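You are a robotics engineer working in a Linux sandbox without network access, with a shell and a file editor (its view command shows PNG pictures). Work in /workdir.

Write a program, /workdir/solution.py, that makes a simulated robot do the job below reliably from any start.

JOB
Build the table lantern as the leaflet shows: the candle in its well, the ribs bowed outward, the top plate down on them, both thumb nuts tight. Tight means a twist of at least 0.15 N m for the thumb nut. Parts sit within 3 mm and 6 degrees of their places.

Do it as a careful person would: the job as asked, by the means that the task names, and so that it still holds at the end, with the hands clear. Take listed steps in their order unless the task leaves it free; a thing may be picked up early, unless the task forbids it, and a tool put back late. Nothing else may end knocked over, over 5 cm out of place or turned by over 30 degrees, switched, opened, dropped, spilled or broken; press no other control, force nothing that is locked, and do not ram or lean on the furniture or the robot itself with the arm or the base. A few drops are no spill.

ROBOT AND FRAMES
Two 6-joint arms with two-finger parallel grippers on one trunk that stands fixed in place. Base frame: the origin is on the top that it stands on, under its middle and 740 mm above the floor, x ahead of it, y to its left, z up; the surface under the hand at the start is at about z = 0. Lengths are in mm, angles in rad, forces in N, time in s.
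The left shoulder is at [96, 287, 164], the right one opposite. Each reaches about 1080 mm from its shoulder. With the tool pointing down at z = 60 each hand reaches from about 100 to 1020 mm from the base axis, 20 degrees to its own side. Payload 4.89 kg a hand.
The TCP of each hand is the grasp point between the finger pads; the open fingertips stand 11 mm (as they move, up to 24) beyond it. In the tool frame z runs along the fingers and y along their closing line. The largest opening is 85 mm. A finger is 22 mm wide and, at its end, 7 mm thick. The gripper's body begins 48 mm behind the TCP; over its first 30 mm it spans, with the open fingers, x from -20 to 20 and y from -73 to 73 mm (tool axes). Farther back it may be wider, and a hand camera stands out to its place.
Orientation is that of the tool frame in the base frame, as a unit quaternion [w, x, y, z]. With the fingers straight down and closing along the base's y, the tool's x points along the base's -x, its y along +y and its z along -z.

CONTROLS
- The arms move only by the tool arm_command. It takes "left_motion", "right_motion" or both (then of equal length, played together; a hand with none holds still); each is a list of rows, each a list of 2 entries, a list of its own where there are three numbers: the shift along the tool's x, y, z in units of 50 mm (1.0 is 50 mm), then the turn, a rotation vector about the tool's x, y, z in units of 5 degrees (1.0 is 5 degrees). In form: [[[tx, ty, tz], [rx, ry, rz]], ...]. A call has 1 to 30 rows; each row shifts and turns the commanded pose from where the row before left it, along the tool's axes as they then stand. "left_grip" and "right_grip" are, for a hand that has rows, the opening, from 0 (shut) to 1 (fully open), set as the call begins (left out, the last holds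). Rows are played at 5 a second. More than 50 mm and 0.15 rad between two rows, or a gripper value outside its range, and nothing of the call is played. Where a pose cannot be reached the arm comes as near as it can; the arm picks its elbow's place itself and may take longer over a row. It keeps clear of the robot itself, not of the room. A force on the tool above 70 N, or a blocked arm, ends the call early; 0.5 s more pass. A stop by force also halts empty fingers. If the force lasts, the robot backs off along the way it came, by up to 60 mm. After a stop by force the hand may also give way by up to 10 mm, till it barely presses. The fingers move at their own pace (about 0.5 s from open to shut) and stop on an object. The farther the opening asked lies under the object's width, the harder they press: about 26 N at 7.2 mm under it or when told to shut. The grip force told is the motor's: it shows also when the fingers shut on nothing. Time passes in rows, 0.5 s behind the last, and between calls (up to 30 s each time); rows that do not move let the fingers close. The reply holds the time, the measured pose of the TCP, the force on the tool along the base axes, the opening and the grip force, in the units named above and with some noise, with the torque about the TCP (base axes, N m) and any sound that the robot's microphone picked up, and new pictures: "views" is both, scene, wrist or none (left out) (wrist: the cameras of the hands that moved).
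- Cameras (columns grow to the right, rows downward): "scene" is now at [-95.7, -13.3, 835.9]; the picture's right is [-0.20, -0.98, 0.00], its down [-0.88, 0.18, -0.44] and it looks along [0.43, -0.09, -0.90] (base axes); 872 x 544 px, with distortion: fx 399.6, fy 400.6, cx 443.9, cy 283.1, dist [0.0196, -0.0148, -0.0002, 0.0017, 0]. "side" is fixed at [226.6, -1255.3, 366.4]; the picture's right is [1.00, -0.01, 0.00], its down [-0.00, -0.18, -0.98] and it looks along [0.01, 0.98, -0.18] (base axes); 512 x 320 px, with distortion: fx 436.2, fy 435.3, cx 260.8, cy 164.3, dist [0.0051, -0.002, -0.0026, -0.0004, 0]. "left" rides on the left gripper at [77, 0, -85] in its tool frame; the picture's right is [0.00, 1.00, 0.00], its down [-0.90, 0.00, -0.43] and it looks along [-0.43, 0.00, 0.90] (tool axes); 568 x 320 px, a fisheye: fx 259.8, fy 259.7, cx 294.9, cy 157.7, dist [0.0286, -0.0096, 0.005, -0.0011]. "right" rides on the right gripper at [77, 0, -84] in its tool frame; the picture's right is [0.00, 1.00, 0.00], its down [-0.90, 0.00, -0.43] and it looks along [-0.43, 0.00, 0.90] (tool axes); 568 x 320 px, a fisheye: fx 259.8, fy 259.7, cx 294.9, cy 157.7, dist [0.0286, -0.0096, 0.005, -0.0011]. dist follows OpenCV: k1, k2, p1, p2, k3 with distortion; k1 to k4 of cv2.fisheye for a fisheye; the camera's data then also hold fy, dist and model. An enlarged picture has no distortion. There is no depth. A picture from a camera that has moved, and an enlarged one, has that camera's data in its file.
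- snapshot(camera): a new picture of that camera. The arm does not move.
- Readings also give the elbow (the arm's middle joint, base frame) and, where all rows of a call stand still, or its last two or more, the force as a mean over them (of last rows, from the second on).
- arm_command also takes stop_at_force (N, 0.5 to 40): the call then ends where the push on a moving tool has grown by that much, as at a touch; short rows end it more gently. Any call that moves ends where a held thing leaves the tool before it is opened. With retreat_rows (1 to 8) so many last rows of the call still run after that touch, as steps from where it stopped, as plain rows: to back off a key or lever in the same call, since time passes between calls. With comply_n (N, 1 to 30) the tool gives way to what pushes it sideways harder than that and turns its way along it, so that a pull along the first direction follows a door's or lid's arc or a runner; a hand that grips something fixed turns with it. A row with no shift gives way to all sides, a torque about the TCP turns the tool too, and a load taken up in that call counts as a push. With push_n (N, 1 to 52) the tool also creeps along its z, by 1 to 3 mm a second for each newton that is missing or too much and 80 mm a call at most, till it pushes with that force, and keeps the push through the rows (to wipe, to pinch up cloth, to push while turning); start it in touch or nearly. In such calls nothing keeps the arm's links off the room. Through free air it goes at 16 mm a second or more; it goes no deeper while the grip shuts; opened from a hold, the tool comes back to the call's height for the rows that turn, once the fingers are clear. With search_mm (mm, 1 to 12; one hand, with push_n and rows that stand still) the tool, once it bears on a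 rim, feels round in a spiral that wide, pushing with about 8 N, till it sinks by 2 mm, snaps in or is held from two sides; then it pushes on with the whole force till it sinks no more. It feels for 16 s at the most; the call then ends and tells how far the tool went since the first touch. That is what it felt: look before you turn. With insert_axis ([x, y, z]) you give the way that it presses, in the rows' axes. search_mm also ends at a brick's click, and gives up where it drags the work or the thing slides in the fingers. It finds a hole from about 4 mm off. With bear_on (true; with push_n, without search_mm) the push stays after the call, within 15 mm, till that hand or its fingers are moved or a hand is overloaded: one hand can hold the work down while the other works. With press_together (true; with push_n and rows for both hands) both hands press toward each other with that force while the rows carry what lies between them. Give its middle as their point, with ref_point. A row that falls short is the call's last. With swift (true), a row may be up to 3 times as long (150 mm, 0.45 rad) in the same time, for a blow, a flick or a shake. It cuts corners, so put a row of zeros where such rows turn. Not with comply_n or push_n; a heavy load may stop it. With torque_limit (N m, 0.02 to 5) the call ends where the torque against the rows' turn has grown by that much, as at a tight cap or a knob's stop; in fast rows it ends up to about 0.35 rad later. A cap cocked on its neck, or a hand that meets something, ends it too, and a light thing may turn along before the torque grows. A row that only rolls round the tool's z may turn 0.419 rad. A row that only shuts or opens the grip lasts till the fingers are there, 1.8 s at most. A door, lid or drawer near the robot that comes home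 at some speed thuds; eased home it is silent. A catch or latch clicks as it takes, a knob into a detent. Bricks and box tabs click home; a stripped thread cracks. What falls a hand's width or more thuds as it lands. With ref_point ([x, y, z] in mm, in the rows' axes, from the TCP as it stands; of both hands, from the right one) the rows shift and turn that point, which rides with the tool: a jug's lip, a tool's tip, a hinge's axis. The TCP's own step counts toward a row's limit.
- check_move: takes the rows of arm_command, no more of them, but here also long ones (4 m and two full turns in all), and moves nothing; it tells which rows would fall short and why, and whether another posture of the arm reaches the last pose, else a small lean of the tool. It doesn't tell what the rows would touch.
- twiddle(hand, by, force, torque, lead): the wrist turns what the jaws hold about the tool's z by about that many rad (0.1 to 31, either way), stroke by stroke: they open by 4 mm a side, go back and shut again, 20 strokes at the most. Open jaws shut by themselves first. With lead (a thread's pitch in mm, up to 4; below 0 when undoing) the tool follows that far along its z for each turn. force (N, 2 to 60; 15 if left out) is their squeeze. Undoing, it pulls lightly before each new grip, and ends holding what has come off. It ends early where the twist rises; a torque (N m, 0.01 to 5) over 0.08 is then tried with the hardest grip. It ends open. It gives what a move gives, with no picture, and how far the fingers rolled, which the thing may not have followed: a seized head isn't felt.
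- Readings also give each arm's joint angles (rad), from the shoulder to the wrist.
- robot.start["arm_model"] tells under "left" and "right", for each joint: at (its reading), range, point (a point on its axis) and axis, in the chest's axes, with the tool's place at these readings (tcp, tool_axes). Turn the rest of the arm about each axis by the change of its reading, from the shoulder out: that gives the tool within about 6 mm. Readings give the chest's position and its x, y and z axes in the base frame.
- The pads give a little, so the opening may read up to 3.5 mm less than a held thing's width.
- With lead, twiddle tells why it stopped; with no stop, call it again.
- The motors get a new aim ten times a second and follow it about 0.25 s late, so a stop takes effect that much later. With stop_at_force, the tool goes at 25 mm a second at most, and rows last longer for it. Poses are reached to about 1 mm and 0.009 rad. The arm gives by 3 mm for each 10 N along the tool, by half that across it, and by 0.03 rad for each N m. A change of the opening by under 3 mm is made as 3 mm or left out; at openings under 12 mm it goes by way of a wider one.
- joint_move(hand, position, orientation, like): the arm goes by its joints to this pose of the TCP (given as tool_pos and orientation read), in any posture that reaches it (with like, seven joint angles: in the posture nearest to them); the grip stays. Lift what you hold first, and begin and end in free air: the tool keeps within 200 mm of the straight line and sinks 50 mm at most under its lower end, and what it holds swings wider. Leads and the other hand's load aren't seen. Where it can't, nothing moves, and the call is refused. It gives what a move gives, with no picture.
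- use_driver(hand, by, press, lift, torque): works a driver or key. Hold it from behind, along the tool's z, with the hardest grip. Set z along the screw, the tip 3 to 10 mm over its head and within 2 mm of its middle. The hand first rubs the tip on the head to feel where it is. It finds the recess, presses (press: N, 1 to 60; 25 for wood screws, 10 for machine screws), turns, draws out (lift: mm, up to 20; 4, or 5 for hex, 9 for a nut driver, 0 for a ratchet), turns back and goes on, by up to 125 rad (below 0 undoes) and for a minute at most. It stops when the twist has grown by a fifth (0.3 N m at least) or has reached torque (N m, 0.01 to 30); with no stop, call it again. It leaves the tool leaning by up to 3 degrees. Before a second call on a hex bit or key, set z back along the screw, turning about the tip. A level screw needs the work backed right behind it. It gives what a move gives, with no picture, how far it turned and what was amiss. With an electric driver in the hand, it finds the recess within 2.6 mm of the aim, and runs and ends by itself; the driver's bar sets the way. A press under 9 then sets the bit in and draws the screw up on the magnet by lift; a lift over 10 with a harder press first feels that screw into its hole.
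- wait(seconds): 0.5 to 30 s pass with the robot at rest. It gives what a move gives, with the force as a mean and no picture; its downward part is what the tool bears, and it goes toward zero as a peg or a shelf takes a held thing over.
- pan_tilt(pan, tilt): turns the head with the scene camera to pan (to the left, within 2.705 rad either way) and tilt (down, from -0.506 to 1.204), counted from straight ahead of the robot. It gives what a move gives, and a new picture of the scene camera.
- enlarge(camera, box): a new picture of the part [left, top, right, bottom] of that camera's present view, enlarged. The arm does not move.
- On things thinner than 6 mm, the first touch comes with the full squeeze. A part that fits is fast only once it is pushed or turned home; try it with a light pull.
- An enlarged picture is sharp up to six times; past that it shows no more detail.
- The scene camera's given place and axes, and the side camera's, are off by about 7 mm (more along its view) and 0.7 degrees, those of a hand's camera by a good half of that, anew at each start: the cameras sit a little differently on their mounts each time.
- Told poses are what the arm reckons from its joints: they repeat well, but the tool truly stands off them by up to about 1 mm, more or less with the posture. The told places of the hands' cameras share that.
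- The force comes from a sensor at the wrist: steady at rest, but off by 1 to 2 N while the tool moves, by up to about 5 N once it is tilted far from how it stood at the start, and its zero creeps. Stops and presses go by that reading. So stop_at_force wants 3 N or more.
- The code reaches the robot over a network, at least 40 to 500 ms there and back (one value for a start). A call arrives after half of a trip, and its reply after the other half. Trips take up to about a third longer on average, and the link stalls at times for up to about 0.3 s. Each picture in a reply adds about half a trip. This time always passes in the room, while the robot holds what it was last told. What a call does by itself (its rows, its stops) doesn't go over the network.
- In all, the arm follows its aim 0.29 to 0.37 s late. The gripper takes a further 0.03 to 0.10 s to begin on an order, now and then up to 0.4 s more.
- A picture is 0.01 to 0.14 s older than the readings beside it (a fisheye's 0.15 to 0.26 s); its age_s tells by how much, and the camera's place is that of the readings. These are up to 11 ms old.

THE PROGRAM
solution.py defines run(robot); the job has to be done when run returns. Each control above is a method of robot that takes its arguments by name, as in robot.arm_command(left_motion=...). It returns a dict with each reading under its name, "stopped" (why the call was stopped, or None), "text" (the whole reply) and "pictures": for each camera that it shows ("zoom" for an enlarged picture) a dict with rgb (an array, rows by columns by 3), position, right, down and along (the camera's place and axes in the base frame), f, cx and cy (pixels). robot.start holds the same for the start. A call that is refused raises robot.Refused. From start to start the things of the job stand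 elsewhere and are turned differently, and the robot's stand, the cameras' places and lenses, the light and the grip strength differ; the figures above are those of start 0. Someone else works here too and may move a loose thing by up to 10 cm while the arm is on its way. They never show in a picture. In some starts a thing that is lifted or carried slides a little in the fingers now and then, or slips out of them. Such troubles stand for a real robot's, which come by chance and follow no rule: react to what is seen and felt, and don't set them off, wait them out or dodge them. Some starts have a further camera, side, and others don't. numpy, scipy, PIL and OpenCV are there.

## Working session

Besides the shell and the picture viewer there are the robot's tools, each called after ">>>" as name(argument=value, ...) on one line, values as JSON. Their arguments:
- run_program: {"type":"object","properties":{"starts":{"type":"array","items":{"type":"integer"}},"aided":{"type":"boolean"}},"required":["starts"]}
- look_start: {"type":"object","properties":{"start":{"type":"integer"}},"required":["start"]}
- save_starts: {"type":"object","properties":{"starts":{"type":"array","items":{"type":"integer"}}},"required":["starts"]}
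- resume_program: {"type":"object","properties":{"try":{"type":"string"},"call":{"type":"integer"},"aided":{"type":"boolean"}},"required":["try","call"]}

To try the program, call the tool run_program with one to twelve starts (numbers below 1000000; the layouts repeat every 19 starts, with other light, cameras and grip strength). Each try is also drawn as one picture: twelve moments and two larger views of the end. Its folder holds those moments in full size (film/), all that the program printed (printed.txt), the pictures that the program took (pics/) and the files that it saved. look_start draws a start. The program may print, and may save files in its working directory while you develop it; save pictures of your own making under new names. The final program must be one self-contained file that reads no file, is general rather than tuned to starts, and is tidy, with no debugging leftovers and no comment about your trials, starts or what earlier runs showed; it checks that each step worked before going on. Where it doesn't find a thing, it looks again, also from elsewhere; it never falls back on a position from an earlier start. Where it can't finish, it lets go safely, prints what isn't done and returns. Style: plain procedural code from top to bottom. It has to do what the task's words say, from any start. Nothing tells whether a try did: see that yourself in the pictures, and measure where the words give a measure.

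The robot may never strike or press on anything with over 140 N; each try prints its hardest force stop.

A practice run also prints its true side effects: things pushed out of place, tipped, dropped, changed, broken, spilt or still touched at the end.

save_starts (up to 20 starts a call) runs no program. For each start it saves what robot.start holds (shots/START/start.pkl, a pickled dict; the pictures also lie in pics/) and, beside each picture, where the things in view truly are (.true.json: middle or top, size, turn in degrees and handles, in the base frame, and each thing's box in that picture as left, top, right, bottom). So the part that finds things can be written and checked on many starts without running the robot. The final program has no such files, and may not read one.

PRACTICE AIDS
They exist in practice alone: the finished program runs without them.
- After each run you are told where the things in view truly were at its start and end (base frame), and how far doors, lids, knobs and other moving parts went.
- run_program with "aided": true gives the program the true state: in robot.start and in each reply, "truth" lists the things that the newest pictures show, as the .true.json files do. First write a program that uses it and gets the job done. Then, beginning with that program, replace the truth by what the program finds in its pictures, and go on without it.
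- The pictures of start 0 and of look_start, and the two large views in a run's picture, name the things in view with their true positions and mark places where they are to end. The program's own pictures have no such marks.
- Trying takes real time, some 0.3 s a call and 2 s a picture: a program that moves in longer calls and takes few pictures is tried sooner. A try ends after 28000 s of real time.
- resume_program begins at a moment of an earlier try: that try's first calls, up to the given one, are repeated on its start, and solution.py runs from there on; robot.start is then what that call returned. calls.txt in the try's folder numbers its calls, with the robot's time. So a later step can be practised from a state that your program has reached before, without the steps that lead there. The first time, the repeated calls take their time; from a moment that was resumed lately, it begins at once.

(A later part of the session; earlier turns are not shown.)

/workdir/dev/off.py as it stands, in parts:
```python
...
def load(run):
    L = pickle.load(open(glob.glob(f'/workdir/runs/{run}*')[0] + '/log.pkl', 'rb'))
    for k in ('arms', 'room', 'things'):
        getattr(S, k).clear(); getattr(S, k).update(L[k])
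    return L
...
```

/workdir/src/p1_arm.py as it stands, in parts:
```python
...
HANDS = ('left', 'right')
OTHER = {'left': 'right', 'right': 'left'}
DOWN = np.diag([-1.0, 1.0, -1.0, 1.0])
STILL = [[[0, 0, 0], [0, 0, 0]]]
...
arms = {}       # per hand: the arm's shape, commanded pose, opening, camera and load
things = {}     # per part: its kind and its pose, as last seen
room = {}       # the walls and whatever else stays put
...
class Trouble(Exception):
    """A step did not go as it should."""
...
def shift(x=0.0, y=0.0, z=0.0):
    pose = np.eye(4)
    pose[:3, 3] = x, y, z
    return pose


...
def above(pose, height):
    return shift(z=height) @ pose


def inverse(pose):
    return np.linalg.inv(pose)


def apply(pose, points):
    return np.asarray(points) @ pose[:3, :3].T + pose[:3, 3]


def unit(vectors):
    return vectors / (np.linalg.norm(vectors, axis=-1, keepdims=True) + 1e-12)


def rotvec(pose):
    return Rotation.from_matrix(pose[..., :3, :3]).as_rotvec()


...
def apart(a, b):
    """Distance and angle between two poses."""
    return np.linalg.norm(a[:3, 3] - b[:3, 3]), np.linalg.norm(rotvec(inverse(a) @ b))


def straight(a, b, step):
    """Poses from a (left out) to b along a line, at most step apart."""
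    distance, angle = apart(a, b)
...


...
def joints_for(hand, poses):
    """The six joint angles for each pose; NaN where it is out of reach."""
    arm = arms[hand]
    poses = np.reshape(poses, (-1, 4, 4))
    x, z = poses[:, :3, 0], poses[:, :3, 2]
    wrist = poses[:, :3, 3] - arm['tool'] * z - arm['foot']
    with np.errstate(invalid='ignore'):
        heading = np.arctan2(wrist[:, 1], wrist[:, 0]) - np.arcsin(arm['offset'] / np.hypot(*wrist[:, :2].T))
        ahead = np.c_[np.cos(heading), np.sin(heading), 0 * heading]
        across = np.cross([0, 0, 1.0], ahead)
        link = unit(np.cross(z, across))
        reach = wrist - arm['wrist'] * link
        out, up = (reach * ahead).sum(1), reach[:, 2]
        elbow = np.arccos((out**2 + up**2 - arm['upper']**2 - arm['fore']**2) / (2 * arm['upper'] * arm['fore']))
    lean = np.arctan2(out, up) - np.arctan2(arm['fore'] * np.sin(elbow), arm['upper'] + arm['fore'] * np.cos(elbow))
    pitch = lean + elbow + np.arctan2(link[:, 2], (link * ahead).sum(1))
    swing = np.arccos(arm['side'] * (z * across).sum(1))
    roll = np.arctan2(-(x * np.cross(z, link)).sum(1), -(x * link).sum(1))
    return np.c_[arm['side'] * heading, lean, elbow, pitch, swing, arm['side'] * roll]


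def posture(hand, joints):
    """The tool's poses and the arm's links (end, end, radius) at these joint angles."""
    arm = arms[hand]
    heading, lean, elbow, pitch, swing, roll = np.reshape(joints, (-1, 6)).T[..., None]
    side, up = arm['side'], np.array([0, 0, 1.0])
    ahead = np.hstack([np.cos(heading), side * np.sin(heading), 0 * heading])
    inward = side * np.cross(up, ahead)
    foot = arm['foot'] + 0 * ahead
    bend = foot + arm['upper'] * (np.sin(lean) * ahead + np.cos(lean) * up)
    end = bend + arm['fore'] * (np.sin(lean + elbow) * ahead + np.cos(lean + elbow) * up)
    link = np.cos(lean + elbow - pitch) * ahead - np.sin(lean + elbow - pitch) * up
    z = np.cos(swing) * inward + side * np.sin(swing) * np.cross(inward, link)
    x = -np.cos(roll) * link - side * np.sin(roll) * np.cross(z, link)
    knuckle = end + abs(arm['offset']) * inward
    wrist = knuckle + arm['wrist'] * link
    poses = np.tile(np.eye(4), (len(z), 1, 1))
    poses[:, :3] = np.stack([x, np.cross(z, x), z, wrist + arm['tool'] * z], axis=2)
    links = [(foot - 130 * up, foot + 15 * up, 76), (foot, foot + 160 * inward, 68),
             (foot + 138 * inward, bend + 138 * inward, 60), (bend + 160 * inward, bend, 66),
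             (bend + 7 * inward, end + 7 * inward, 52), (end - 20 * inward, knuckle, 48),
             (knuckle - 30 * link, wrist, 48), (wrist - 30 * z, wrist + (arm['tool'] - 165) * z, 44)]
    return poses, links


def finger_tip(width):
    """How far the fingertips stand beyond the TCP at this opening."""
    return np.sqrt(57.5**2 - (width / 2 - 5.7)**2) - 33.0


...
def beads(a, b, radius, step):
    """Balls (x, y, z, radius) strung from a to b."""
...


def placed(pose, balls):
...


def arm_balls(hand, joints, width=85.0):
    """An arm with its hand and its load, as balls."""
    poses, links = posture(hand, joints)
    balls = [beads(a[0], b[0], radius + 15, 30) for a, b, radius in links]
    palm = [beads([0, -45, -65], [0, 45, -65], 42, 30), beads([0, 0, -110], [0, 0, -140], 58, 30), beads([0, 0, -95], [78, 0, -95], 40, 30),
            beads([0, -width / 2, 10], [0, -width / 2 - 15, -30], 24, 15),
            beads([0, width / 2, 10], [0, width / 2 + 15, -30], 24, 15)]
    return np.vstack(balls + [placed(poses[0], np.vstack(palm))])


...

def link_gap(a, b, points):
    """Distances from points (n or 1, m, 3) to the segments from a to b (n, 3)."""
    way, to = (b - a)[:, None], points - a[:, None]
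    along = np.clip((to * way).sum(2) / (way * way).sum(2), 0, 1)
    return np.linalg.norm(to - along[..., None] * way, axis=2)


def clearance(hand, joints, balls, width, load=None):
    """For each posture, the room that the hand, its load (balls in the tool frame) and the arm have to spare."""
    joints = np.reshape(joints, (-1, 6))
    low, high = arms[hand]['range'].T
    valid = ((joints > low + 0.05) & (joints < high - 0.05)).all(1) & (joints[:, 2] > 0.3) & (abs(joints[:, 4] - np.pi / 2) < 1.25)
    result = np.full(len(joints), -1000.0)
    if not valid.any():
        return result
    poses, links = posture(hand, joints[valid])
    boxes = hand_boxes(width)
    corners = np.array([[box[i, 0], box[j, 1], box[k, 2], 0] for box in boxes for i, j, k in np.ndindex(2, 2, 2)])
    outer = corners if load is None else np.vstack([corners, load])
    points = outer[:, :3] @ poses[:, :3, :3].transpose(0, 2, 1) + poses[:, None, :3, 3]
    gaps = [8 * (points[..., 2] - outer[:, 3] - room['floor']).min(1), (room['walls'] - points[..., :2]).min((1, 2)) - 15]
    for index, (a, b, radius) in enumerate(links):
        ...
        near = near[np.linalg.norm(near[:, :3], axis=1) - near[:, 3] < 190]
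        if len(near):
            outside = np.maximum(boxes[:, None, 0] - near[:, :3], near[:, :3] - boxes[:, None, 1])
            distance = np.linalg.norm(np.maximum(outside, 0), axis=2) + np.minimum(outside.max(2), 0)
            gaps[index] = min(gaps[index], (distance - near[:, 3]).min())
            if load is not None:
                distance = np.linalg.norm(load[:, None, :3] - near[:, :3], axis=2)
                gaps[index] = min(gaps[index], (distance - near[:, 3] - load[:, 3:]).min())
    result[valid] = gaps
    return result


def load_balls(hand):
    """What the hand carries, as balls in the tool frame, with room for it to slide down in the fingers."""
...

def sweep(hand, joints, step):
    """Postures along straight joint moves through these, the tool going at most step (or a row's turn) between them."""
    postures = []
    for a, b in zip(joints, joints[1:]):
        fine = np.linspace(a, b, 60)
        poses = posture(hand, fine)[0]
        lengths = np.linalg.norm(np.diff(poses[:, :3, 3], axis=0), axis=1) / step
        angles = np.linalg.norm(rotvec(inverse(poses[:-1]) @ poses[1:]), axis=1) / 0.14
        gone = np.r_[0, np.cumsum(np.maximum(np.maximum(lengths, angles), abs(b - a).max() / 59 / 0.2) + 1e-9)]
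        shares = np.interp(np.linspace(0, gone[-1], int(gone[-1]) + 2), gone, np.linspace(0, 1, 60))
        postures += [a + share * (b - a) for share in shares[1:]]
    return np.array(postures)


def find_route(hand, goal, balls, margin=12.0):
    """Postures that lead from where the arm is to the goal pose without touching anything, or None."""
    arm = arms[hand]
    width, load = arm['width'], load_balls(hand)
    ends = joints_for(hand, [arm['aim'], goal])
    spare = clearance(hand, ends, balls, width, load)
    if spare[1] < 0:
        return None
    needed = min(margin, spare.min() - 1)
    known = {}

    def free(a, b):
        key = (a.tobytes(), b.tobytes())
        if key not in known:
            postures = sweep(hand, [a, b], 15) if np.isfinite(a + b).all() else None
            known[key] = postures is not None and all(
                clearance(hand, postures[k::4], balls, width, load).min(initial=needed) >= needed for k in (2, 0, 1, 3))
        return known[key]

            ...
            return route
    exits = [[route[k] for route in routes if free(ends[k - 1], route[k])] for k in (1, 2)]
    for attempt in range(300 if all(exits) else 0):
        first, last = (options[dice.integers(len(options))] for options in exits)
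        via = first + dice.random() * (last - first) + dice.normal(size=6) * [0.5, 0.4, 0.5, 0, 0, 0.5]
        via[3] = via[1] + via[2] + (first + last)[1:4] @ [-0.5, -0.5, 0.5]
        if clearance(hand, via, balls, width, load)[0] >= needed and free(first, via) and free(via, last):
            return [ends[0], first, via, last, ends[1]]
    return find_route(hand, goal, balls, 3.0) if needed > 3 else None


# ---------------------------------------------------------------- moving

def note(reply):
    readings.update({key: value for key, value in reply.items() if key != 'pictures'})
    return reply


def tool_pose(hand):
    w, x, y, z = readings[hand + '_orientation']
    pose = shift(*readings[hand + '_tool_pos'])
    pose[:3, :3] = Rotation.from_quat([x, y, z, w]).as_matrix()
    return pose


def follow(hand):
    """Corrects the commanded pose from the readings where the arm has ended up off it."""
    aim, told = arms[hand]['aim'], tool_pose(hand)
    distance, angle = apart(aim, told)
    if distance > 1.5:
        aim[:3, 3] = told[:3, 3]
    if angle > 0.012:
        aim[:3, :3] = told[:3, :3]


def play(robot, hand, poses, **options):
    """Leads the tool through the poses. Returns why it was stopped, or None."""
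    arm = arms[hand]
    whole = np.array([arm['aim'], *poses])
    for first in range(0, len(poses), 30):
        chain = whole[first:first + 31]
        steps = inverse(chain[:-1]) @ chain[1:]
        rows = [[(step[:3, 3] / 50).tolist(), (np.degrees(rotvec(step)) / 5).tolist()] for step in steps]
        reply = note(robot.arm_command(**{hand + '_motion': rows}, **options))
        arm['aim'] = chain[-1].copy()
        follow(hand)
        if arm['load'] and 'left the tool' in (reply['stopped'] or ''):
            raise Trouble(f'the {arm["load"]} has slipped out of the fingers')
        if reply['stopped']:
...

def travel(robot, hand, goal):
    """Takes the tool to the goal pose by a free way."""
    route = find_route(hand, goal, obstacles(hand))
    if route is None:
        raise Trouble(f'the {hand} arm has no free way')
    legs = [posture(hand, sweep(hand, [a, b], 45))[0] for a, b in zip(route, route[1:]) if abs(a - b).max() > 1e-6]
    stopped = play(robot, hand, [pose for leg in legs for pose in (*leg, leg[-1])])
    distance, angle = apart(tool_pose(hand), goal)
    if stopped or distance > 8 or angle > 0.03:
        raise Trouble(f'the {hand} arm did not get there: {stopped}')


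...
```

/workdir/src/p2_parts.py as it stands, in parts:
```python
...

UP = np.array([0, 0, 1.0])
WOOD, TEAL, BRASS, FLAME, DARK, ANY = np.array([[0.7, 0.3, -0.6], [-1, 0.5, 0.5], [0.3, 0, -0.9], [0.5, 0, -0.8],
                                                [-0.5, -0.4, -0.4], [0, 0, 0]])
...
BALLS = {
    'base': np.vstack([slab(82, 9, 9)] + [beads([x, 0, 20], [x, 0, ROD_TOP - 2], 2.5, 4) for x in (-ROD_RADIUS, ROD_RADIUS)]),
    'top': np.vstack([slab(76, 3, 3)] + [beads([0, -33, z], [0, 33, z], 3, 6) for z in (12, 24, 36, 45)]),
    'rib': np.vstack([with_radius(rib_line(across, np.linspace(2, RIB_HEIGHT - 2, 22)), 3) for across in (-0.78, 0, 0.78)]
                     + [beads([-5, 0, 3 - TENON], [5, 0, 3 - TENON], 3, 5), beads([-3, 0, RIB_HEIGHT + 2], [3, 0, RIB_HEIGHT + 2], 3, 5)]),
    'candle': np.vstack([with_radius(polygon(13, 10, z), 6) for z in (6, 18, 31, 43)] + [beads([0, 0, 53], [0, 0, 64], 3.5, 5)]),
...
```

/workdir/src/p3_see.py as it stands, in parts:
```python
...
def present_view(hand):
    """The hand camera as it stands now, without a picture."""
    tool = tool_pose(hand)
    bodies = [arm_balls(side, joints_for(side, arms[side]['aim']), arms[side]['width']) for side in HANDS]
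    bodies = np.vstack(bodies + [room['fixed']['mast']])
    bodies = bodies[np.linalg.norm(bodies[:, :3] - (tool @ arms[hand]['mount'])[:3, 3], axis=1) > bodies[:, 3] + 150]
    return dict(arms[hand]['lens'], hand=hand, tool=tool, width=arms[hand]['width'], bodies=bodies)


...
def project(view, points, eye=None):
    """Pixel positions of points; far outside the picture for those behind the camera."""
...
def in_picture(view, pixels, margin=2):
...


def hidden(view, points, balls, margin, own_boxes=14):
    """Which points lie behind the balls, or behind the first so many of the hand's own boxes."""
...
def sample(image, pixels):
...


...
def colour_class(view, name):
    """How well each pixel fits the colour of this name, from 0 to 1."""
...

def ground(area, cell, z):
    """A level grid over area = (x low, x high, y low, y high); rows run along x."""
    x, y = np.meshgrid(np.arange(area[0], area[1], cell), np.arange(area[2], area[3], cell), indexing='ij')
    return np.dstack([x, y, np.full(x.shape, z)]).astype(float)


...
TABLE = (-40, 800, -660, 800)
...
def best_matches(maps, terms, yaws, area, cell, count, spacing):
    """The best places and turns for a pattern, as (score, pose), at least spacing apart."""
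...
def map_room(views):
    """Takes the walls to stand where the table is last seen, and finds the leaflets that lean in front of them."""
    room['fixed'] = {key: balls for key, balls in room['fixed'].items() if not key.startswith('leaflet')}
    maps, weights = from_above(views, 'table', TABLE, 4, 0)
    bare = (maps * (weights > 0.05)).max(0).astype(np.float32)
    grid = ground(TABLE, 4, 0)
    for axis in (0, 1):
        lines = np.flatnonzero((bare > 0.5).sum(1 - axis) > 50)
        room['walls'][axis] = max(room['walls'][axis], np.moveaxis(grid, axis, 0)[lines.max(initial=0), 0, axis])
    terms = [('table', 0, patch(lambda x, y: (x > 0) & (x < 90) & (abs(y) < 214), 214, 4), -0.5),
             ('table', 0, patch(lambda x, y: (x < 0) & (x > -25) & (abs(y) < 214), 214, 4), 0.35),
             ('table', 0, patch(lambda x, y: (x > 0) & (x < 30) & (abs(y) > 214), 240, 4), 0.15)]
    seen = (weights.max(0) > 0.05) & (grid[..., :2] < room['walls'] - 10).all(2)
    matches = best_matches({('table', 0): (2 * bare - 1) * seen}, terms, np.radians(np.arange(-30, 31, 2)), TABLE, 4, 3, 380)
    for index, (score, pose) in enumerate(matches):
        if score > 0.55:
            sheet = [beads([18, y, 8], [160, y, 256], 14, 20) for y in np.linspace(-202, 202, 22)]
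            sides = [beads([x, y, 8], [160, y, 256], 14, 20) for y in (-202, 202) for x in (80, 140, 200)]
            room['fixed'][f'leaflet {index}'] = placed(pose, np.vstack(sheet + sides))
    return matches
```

View /workdir/tmp/a.png

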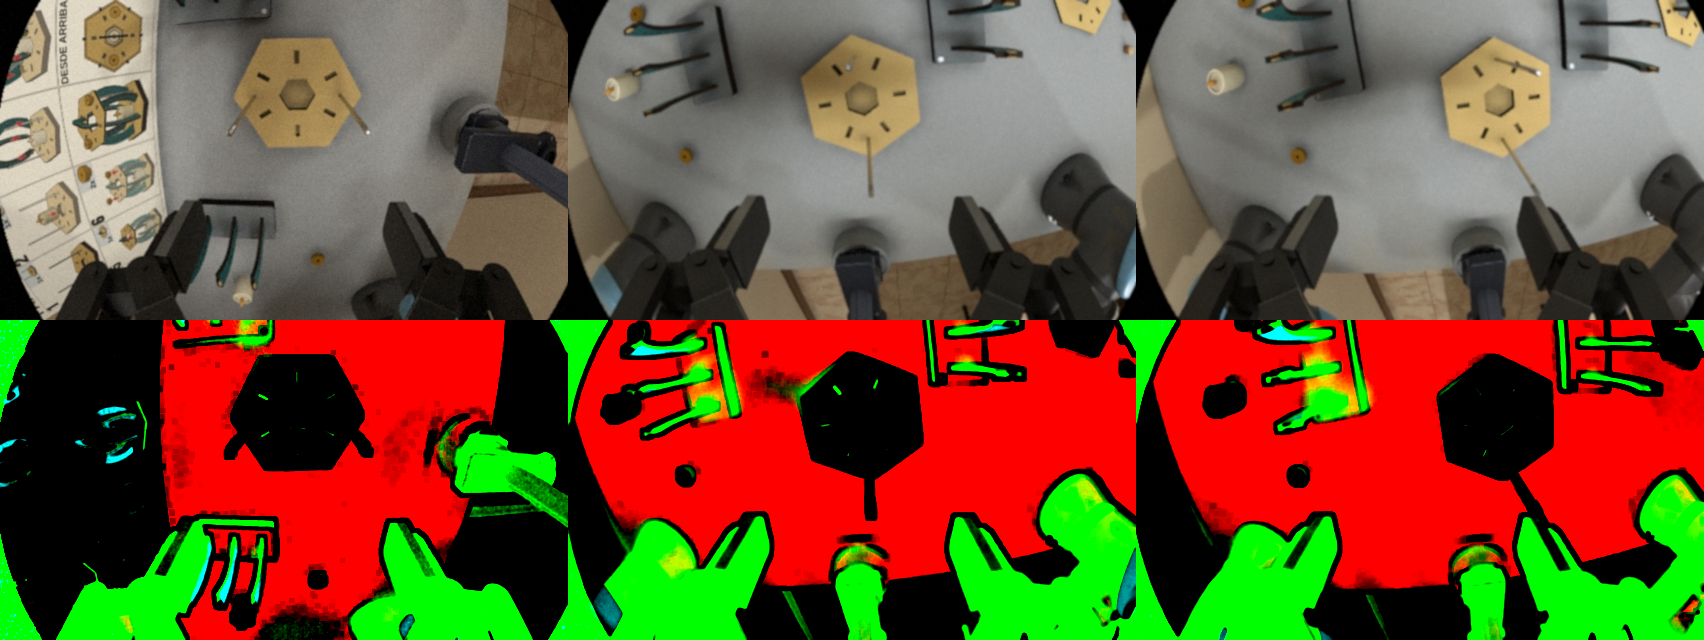

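```bash
cd /workdir; cp -r src src_033; python3 - <<'E'
import re
p='src/p1_arm.py'; s=open(p).read()
def rep(a,b,cnt=1):
    global s
    assert s.count(a)>=1,a
    s=s.replace(a,b) if cnt==0 else s.replace(a,b,cnt)
rep('''def inverse(pose):''','''def behind(pose, distance):
    return pose @ shift(z=-distance)


def inverse(pose):''')
rep('''    """The six joint angles for each pose; NaN where it is out of reach."""''','''    """The six joint angles for each pose; the elbow is straight where it is out of reach."""''')
rep('''    with np.errstate(invalid='ignore'):
        heading = np.arctan2(wrist[:, 1], wrist[:, 0]) - np.arcsin(arm['offset'] / np.hypot(*wrist[:, :2].T))
        ahead = np.c_[np.cos(heading), np.sin(heading), 0 * heading]
        across = np.cross([0, 0, 1.0], ahead)
        link = unit(np.cross(z, across))
        reach = wrist - arm['wrist'] * link
        out, up = (reach * ahead).sum(1), reach[:, 2]
        elbow = np.arccos((out**2 + up**2 - arm['upper']**2 - arm['fore']**2) / (2 * arm['upper'] * arm['fore']))
''','''    sine = arm['offset'] / np.hypot(*wrist[:, :2].T)
    heading = np.arctan2(wrist[:, 1], wrist[:, 0]) - np.arcsin(sine.clip(-1, 1))
    ahead = np.c_[np.cos(heading), np.sin(heading), 0 * heading]
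    across = np.cross([0, 0, 1.0], ahead)
    link = unit(np.cross(z, across))
    reach = wrist - arm['wrist'] * link
    out, up = (reach * ahead).sum(1), reach[:, 2]
    cosine = (out**2 + up**2 - arm['upper']**2 - arm['fore']**2) / (2 * arm['upper'] * arm['fore'])
    elbow = np.arccos(cosine.clip(-1, 1)) * (abs(sine) < 0.95)
''')
rep('''    swing = np.arccos(arm['side'] * (z * across).sum(1))''','''    swing = np.arccos((arm['side'] * (z * across).sum(1)).clip(-1, 1))''')
rep('''def posture(hand, joints):''','''def joints_now(hand):
    return joints_for(hand, arms[hand]['aim'])[0]


def posture(hand, joints):''')
a=s.index('def arm_balls'); b=s.index('def link_gap')
s=s[:a]+'''def arm_balls(hand, joints):
    """An arm with its hand, as balls."""
    poses, links = posture(hand, joints)
    face = arms[hand]['width'] / 2
    balls = [beads(a[0], b[0], radius + 15, 30) for a, b, radius in links]
    palm = [beads([0, -45, -65], [0, 45, -65], 42, 30), beads([0, 0, -110], [0, 0, -140], 58, 30), beads([0, 0, -95], [78, 0, -95], 40, 30)]
    fingers = [beads([0, side * (face + 2), 10], [0, side * (face + 17), -30], 20, 12) for side in (-1, 1)]
    return np.vstack(balls + [placed(poses[0], np.vstack(palm + fingers))])


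def obstacles(hand, other_at=None, skip=()):
    """All that this hand's arm has to keep clear of, as balls; of the other arm just the foot, unless its joints are given."""
    other, foot = OTHER[hand], arms[OTHER[hand]]['foot']
    balls = [*room['fixed'].values(), beads(foot - 130 * UP, foot + 15 * UP, 90, 30) if other_at is None else arm_balls(other, other_at)]
    return np.vstack(balls + [placed(thing['pose'], BALLS[thing['kind']]) for name, thing in things.items()
                              if name not in skip and name != arms[hand]['load']])


'''+s[b:]
rep('''    valid = ((joints > low + 0.05) & (joints < high - 0.05)).all(1) & (joints[:, 2] > 0.3) & (abs(joints[:, 4] - np.pi / 2) < 1.25)
    result = np.full(len(joints), -1000.0)
''','''    leeway = np.c_[joints - low, high - joints, (joints[:, 2] - 0.15) / 3, 1.35 - abs(joints[:, 4] - np.pi / 2)].min(1)
    valid = leeway > 0
    result = np.where(valid, 200 * leeway - 10, -1000)
''')
rep('''    result[valid] = gaps
''','''    result[valid] = np.minimum(result[valid], gaps)
''')
rep('''    needed = min(margin, spare.min() - 1)
''','''    needed = max(min(margin, spare.min() - 1), -25)
''')
rep('''            postures = sweep(hand, [a, b], 15) if np.isfinite(a + b).all() else None
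            known[key] = postures is not None and all(
                clearance(hand, postures[k::4], balls, width, load).min(initial=needed) >= needed for k in (2, 0, 1, 3))
''','''            postures = sweep(hand, a, b, 15)[::-1]
            known[key] = all(clearance(hand, postures[k::4], balls, width, load).min(initial=needed) >= needed for k in (0, 2, 1, 3))
''')
a=s.index('def sweep'); b=s.index('def find_route')
s=s[:a]+'''def sweep(hand, a, b, step):
    """Postures along the straight joint move from a (left out) to b, the tool going at most step (or a row's turn) between them."""
    poses = posture(hand, np.linspace(a, b, 60))[0]
    lengths = np.linalg.norm(np.diff(poses[:, :3, 3], axis=0), axis=1) / step
    angles = np.linalg.norm(rotvec(inverse(poses[:-1]) @ poses[1:]), axis=1) / 0.14
    gone = np.r_[0, np.cumsum(np.maximum(np.maximum(lengths, angles), abs(b - a).max() / 59 / 0.2) + 1e-9)]
    shares = np.interp(np.linspace(0, gone[-1], int(gone[-1]) + 2), gone, np.linspace(0, 1, 60))
    return a + shares[1:, None] * (b - a)


'''+s[b:]
rep('''    return find_route(hand, goal, balls, 3.0) if needed > 3 else None
''','''    return find_route(hand, goal, balls, 3.0) if needed > 3 else None


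def plan(hand, goal, later=(), park_other=True):
    """Routes (hand, postures) that bring this hand to the goal and leave it room for later poses,
    the other arm first making way if it has to; or None."""
    other = OTHER[hand]
    joints, now = joints_for(hand, [arms[hand]['aim'], goal, *later]), joints_now(other)
    needed = [np.vstack([arm_balls(hand, each) for each in postures]) for postures in (joints[1:], np.linspace(*joints[:2], 5)[:-1])]

    def gaps(park):
        balls = arm_balls(other, park)
        return np.array([(cdist(balls[:, :3], mine[:, :3]) - balls[:, 3:] - mine[:, 3]).min() for mine in needed])

    parks, in_the_way = now[None], obstacles(other, joints[0])
    if park_other and gaps(now).min() < 40:
        parks = np.array([[heading, lean, elbow, lean + elbow, np.pi / 2, np.clip(now[5], -1.5, 1.5)]
                          for heading in np.arange(-2.0, 2.01, 0.2)
                          for lean, elbow in ((0.1, 1.3), (0.05, 0.8), (-0.25, 1.5), (-0.3, 0.9), (-0.6, 1.5), (0.4, 0.5))])
        parks = np.vstack([now, parks[clearance(other, parks, in_the_way, arms[other]['width'], load_balls(other)) > 10]])
    merits = np.array([np.minimum(gaps(park), 70) @ [1, 0.5] - 12 * abs(park - now)[:3].sum() for park in parks])
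    for index in np.argsort(-merits)[:5]:
        park = parks[index]
        if clearance(hand, joints[1:], arm_balls(other, park), arms[hand]['width']).min() > 0:
            aside = find_route(other, posture(other, park)[0][0], in_the_way) if index else []
            route = aside is not None and find_route(hand, goal, obstacles(hand, park))
            if route:
                return [(other, aside), (hand, route)]
    return None


def rooms_at(hand, poses, width, rises=(0,), backs=(), skip=(), load=None):
    """For each tool pose, the least clearance at these distances above and behind it, given that the other arm can make way."""
    poses, balls = np.reshape(poses, (-1, 4, 4)), obstacles(hand, None, skip)
    spare = np.full(len(poses), 1000.0)
    for moved in [above(poses, rise) for rise in rises] + [behind(poses, back) for back in backs]:
        open_ = spare > -5
        spare[open_] = np.minimum(spare[open_], clearance(hand, joints_for(hand, moved[open_]), balls, width, load))
    return spare


def effort(hand, poses):
    """How far the arm's joints are from each pose."""
    return abs(joints_for(hand, poses) - joints_now(hand)) @ [2, 1, 1, 0, 1, 0.5]
''')
rep('''    """Corrects the commanded pose from the readings where the arm has ended up off it."""
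    aim, told = arms[hand]['aim'], tool_pose(hand)
''','''    """Corrects the commanded pose from the readings where the arm has ended up off it, and keeps track of the load."""
    arm, aim, told = arms[hand], arms[hand]['aim'], tool_pose(hand)
''')
rep('''        aim[:3, :3] = told[:3, :3]
''','''        aim[:3, :3] = told[:3, :3]
    if arm['load']:
        things[arm['load']]['pose'] = told @ arm['hold']
''')
a=s.index('def travel(')
s=s[:a]+'''def drive(robot, routes):
    """Takes the arms along their routes, one after the other."""
    for hand, route in routes:
        legs = [posture(hand, sweep(hand, a, b, 45))[0] for a, b in zip(route, route[1:]) if abs(a - b).max() > 1e-6]
        if legs:
            stopped = play(robot, hand, [pose for leg in legs for pose in (*leg, leg[-1])])
            distance, angle = apart(tool_pose(hand), legs[-1][-1])
            if stopped or distance > 8 or angle > 0.03:
                raise Trouble(f'the {hand} arm did not get there: {stopped}')


def go(robot, hand, goal, later=(), park_other=True):
    """Takes the tool to the goal pose by a free way."""
    routes = plan(hand, goal, later, park_other)
    if routes is None:
        raise Trouble(f'the {hand} arm has no free way')
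    drive(robot, routes)


def rise(robot, hand, height, step=25):
    """Lifts the hand straight up by this much, or as far as it has room."""
    arm = arms[hand]
    poses = np.array([arm['aim'], *straight(arm['aim'], above(arm['aim'], height), step)])
    spare = clearance(hand, joints_for(hand, poses), obstacles(hand, joints_now(OTHER[hand])), arm['width'])
    count = np.cumprod(spare > min(spare[0], 2) - 2).sum()
    play(robot, hand, [*poses[1:count], poses[count - 1]])
'''
rep('''DOWN = np.diag(''','''UP = np.array([0, 0, 1.0])
DOWN = np.diag(''')
rep('''    side, up = arm['side'], np.array([0, 0, 1.0])
''','''    side, up = arm['side'], UP
''')
rep("np.cross([0, 0, 1.0], ahead)","np.cross(UP, ahead)")
a=s.index('def posture'); b=s.index('def finger_tip')
body=s[a:b].replace("    side, up = arm['side'], UP\n","    side = arm['side']\n"); body=re.sub(r'\bup\b','UP',body); s=s[:a]+body+s[b:]
open(p,'w').write(s)

p='src/p2_parts.py'; s=open(p).read()
rep("UP = np.array([0, 0, 1.0])\n","")
open(p,'w').write(s)

p='src/p3_see.py'; s=open(p).read()
rep('''[arm_balls(side, joints_for(side, arms[side]['aim']), arms[side]['width']) for side in HANDS]''','''[arm_balls(side, joints_now(side)) for side in HANDS]''')
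a=s.index("    matches = best_matches({('table', 0)")
s=s[:a]+'''    matches = best_matches({('table', 0): (2 * bare - 1) * seen}, terms, np.radians(np.arange(-30, 31, 2)), TABLE, 4, 5, 300)
    sheet = np.vstack([beads([18, y, 8], [160, y, 256], 14, 20) for y in np.linspace(-202, 202, 22)])
    sides = [beads([x, y, 8], [160, y, 256], 14, 20) for y in (-202, 202) for x in (80, 140, 200)]
    for index, (score, pose) in enumerate(matches):
        if score > 0.38 and share_of(views, 'table', apply(pose, sheet[:, :3])) < 0.17:
            room['fixed'][f'leaflet {index}'] = placed(pose, np.vstack([sheet, *sides]))
    return matches
'''
rep('''def ground(area''','''def in_sight(view, points):
    return in_picture(view, project(view, points)) & ~hidden(view, points, view['bodies'], 2)


def share_of(views, name, points):
    """How much of a colour the views show at these points; 1 if none of them is in sight."""
    values = np.concatenate([sample(colour_class(view, name), project(view, points[None]))[0, in_sight(view, points)] for view in views])
    return values.mean() if len(values) else 1.0


def ground(area''')
open(p,'w').write(s)
E
grep -n "make_room\|travel(\|room_at\|rooms_at\|obstacles(\|arm_balls(\|effort(\|find_route(" src/p3* src/p4* src/p5* | wc -l; sed -n 1,12p runs/033_start103/printed.txt; python3 -c "
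import pickle
L=pickle.load(open('/workdir/runs/033_start105/log.pkl','rb')); k=max(L['truth']); print(k, [t for t in L['truth'][k] if 'rib' in t['name']][:6])"
```

```text
21
the top is not where it was
<run_path>.Trouble: cannot find the top again
254 [{'name': 'lantern rib', 'centre': [320.0, 190.0, 75.0], 'size': [41.0, 6.0, 137.0], 'yaw': 82.0, 'tilt': 0, 'foot_top_z': [7.0, 144.0]}, {'name': 'lantern rib', 'centre': [262.0, 115.0, 75.0], 'size': [41.0, 6.0, 137.0], 'yaw': -158.0, 'tilt': 0, 'foot_top_z': [7.0, 144.0]}, {'name': 'lantern rib', 'centre': [269.0, 169.0, 75.0], 'size': [41.0, 6.0, 137.0], 'yaw': 142.0, 'tilt': 0, 'foot_top_z': [7.0, 144.0]}, {'name': 'lantern rib', 'centre': [322.0, -162.0, 20.0], 'size': [41.0, 6.0, 137.0], 'yaw': -88.0, 'tilt': 89, 'foot_top_z': [-1.0, 42.0]}, {'name': 'lantern rib', 'centre': [356.0, 103.0, 75.0], 'size': [41.0, 6.0, 137.0], 'yaw': -37.0, 'tilt': 0, 'foot_top_z': [7.0, 144.0]}, {'name': 'lantern rib', 'centre': [363.0, 157.0, 75.0], 'size': [41.0, 6.0, 137.0], 'yaw': 23.0, 'tilt': 0, 'foot_top_z': [7.0, 144.0]}]
```

```bash
cd /workdir; grep -A48 "put  .* (.*144.0" runs/033_start112/log.txt | cut -c1-175 | head -62
```

```text
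(no output)
```

```bash
cd /workdir; grep -A52 "put  .*144.0" runs/033_start107/log.txt | cut -c1-165 | head -56;  grep -c . runs/033_start112/log.txt
```

```text
 259  357 put  left (-53.0 0.0 144.0|-60.0 t0.0)
 262  364   load#94 nut 0.71 (first 0.70) (339.1 -11.9 202.6|16.7 t0.3) [-0.    0.03  0.02] [-0.   -0.01  0.05] 
 263  364  fit#95 top 0.89 (363.3 39.6 137.6|77.3 t0.1) [ 0.9  -0.81 -0.54] [ 0.06  0.07 -0.05]
 265  367   load#96 nut 0.61 (first 0.59) (351.5 -12.2 163.0|17.7 t0.3) [-0.01 -0.01 -0.  ] [0.   0.02 0.03] 
 266  367  fit#97 top 0.82 (363.7 39.8 137.6|77.3 t0.1) [ 0.35 -0.4  -0.01] [ 0.01  0.03 -0.02]
 268  369   load#98 nut 0.63 (first 0.61) (352.1 -12.2 157.1|17.8 t0.4) [-0.    0.   -0.01] [0.01 0.03 0.02] 
 269  372  play left {'stop_at_force': 4} (351.0 -12.6 174.9|-87.7 t0.8) short [ 0.18 -0.69 13.3 ] F [-0.2, 0.0, 0.2] w 25.1 stopped in row 8 (left hand): the force 
 270  372  arm_command {'push_n': 4, 'torque_limit': 0.1} [351.1, -12.4, 174.5] roll -0.501 F [-1.3, -0.3, 2.6] [-0.1, -0.3, 0.2] T 0.02 44.1 
 271  376   load#99 nut 0.77 (first 0.76) (349.5 -12.4 148.7|-144.5 t1.3) [0.01 0.03 0.23] [ 0.05 -0.01  0.01] 
 271  376 run_down  left
 272  376  arm_command {'push_n': 6, 'torque_limit': 0.1} [350.8, -12.0, 174.1] roll -2.848 F [-0.9, 0.1, 5.2] [-0.2, 0.0, 0.4] T 0.02 43.8 
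 276  386  fit#100 nut 0.72 (352.2 -11.1 148.3|81.6 t0.5) [-0.43 -0.81 -0.08] [0.08 0.06 0.49]
 276  386  fit#101 nut 0.71 (352.2 -11.1 148.2|82.1 t0.5) [-0.53 -0.71 -0.11] [ 0.1   0.05 -9.  ]
 276  386  fit#102 nut 0.71 (352.2 -11.1 148.2|110.6 t0.5) [-0.63 -0.61 -0.14] [0.08 0.02 9.47]
 279  389  arm_command {'push_n': 6, 'torque_limit': 0.1} [352.4, -10.6, 174.3] roll -2.841 F [-1.2, 0.8, 5.2] [0.0, 0.1, 0.3] T 0.01 44.1 
 283  400  fit#103 nut 0.72 (354.0 -10.3 147.6|141.1 t0.8) [-1.06 -1.48  0.06] [0.1  0.06 0.1 ]
 283  400  fit#104 nut 0.72 (354.0 -10.3 147.6|141.5 t0.8) [-1.32 -1.27  0.08] [ 0.11  0.06 -9.5 ]
 283  400  fit#105 nut 0.73 (354.0 -10.3 147.6|170.2 t0.8) [-1.52 -1.02  0.08] [0.11 0.03 9.16]
 287  405  arm_command {'push_n': 6, 'torque_limit': 0.1} [353.7, -10.0, 174.4] roll -2.847 F [0.0, 0.3, 4.7] [0.1, 0.5, 0.4] T 0.02 44.1 
 291  416  fit#106 nut 0.73 (355.4 -9.6 146.8|-128.1 t0.7) [-1.69  1.12 -0.02] [ 0.05 -0.01  1.06]
 291  416  fit#107 nut 0.75 (355.4 -9.6 146.8|-127.7 t0.7) [-1.47  1.38 -0.05] [ 0.04 -0.02 -8.6 ]
 291  416  fit#108 nut 0.75 (355.4 -9.6 146.8|-98.4 t0.7) [-1.2   1.64 -0.01] [ 0.03 -0.02 10.72]
 295  420  arm_command {'push_n': 6, 'torque_limit': 0.1} [355.0, -9.9, 173.5] roll -2.843 F [-1.1, -0.4, 3.9] [-0.3, 0.5, 0.5] T 0.0 44.1 
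 299  432  fit#109 nut 0.73 (356.4 -9.5 146.6|-69.1 t0.6) [0.75 1.43 0.41] [-0.02  0.04  0.01]
 299  432  fit#110 nut 0.72 (356.4 -9.5 146.5|-68.7 t0.6) [0.97 1.28 0.39] [-0.03  0.04 -9.61]
 299  432  fit#111 nut 0.73 (356.4 -9.5 146.5|-39.7 t0.6) [1.16 1.1  0.37] [-0.    0.04  9.48]
 302  435  arm_command {'push_n': 6, 'torque_limit': 0.1} [356.5, -9.5, 172.5] roll -2.859 F [0.0, 0.0, 5.2] [0.0, 0.0, 0.4] T 0.02 43.3 
 306  446  fit#112 nut 0.72 (358.0 -9.5 146.1|-8.6 t0.7) [1.67 0.73 0.27] [0.04 0.06 0.28]
 306  446  fit#113 nut 0.75 (358.0 -9.5 146.1|-8.1 t0.7) [1.76 0.43 0.26] [ 0.03  0.07 -9.22]
 306  446  fit#114 nut 0.73 (358.0 -9.5 146.1|20.9 t0.7) [1.81 0.15 0.22] [0.06 0.03 9.71]
 312  453  arm_command {'push_n': 6, 'torque_limit': 0.1} [357.7, -9.6, 172.1] roll -2.864 F [-0.6, -0.3, 4.2] [-0.2, -0.2, 0.2] T 0.03 44.0 
 316  464  fit#115 nut 0.72 (359.1 -9.2 145.2|50.3 t0.6) [ 0.92 -0.74  0.02] [ 0.07  0.02 -0.78]
 316  464  fit#116 nut 0.73 (359.1 -9.2 145.2|50.9 t0.6) [ 0.77 -0.9   0.04] [  0.08   0.02 -10.22]
 316  464  fit#117 nut 0.73 (359.2 -9.2 145.2|79.7 t0.6) [ 0.6  -1.03  0.06] [ 0.06 -0.01  8.6 ]
 319  468  arm_command {'push_n': 6, 'torque_limit': 0.1} [359.4, -9.7, 170.9] roll -2.861 F [0.7, -0.2, 4.8] [-0.2, 0.2, 0.4] T 0.04 43.8 
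 323  481  fit#118 nut 0.74 (360.6 -9.2 144.3|111.3 t0.4) [ 0.2  -2.17  0.12] [ 0.08 -0.04  0.11]
 323  481  fit#119 nut 0.74 (360.6 -9.2 144.3|111.5 t0.4) [-0.19 -2.16  0.13] [ 0.08 -0.05 -9.61]
 323  481  fit#120 nut 0.73 (360.6 -9.2 144.3|140.7 t0.4) [-0.56 -2.11  0.12] [ 0.05 -0.06  9.5 ]
 326  484  arm_command {'push_n': 6, 'torque_limit': 0.1} [360.8, -9.0, 171.1] roll 2.154 F [0.0, -0.6, 0.6] [-0.1, 0.2, 0.2] T -0.04 43.7 stopped in row 3 (left han
 326  485 let_go  left
 329  489 check_seat  left nut 1 (-53.0 0.0 144.0|-60.0 t0.0)
 330  489  fit#121 top 0.24 (360.5 40.0 138.0|79.9 t0.2) [-0.54  3.17  0.38] [ 0.04 -0.09  2.61]
 330  489  TROUBLE the top is not where it was
 330  489 recover 
 332  492  find_again  top
 332  492   look_over  [363.73 39.84 0] 300 ..
 333  493    -> left
 334  493   look_over  [363.73 39.84 0] 300 [0.   0.52 1.05 1.57 2.09 2.62]
 334  493    -> left
 335  493   look_over  [363.73 39.84 0] 300 [3.14 3.67 4.19 4.71 5.24 5.76]
 336  498    -> left
 337  498   spot#5 top 3
 337  498   TROUBLE cannot find the top again
221
```

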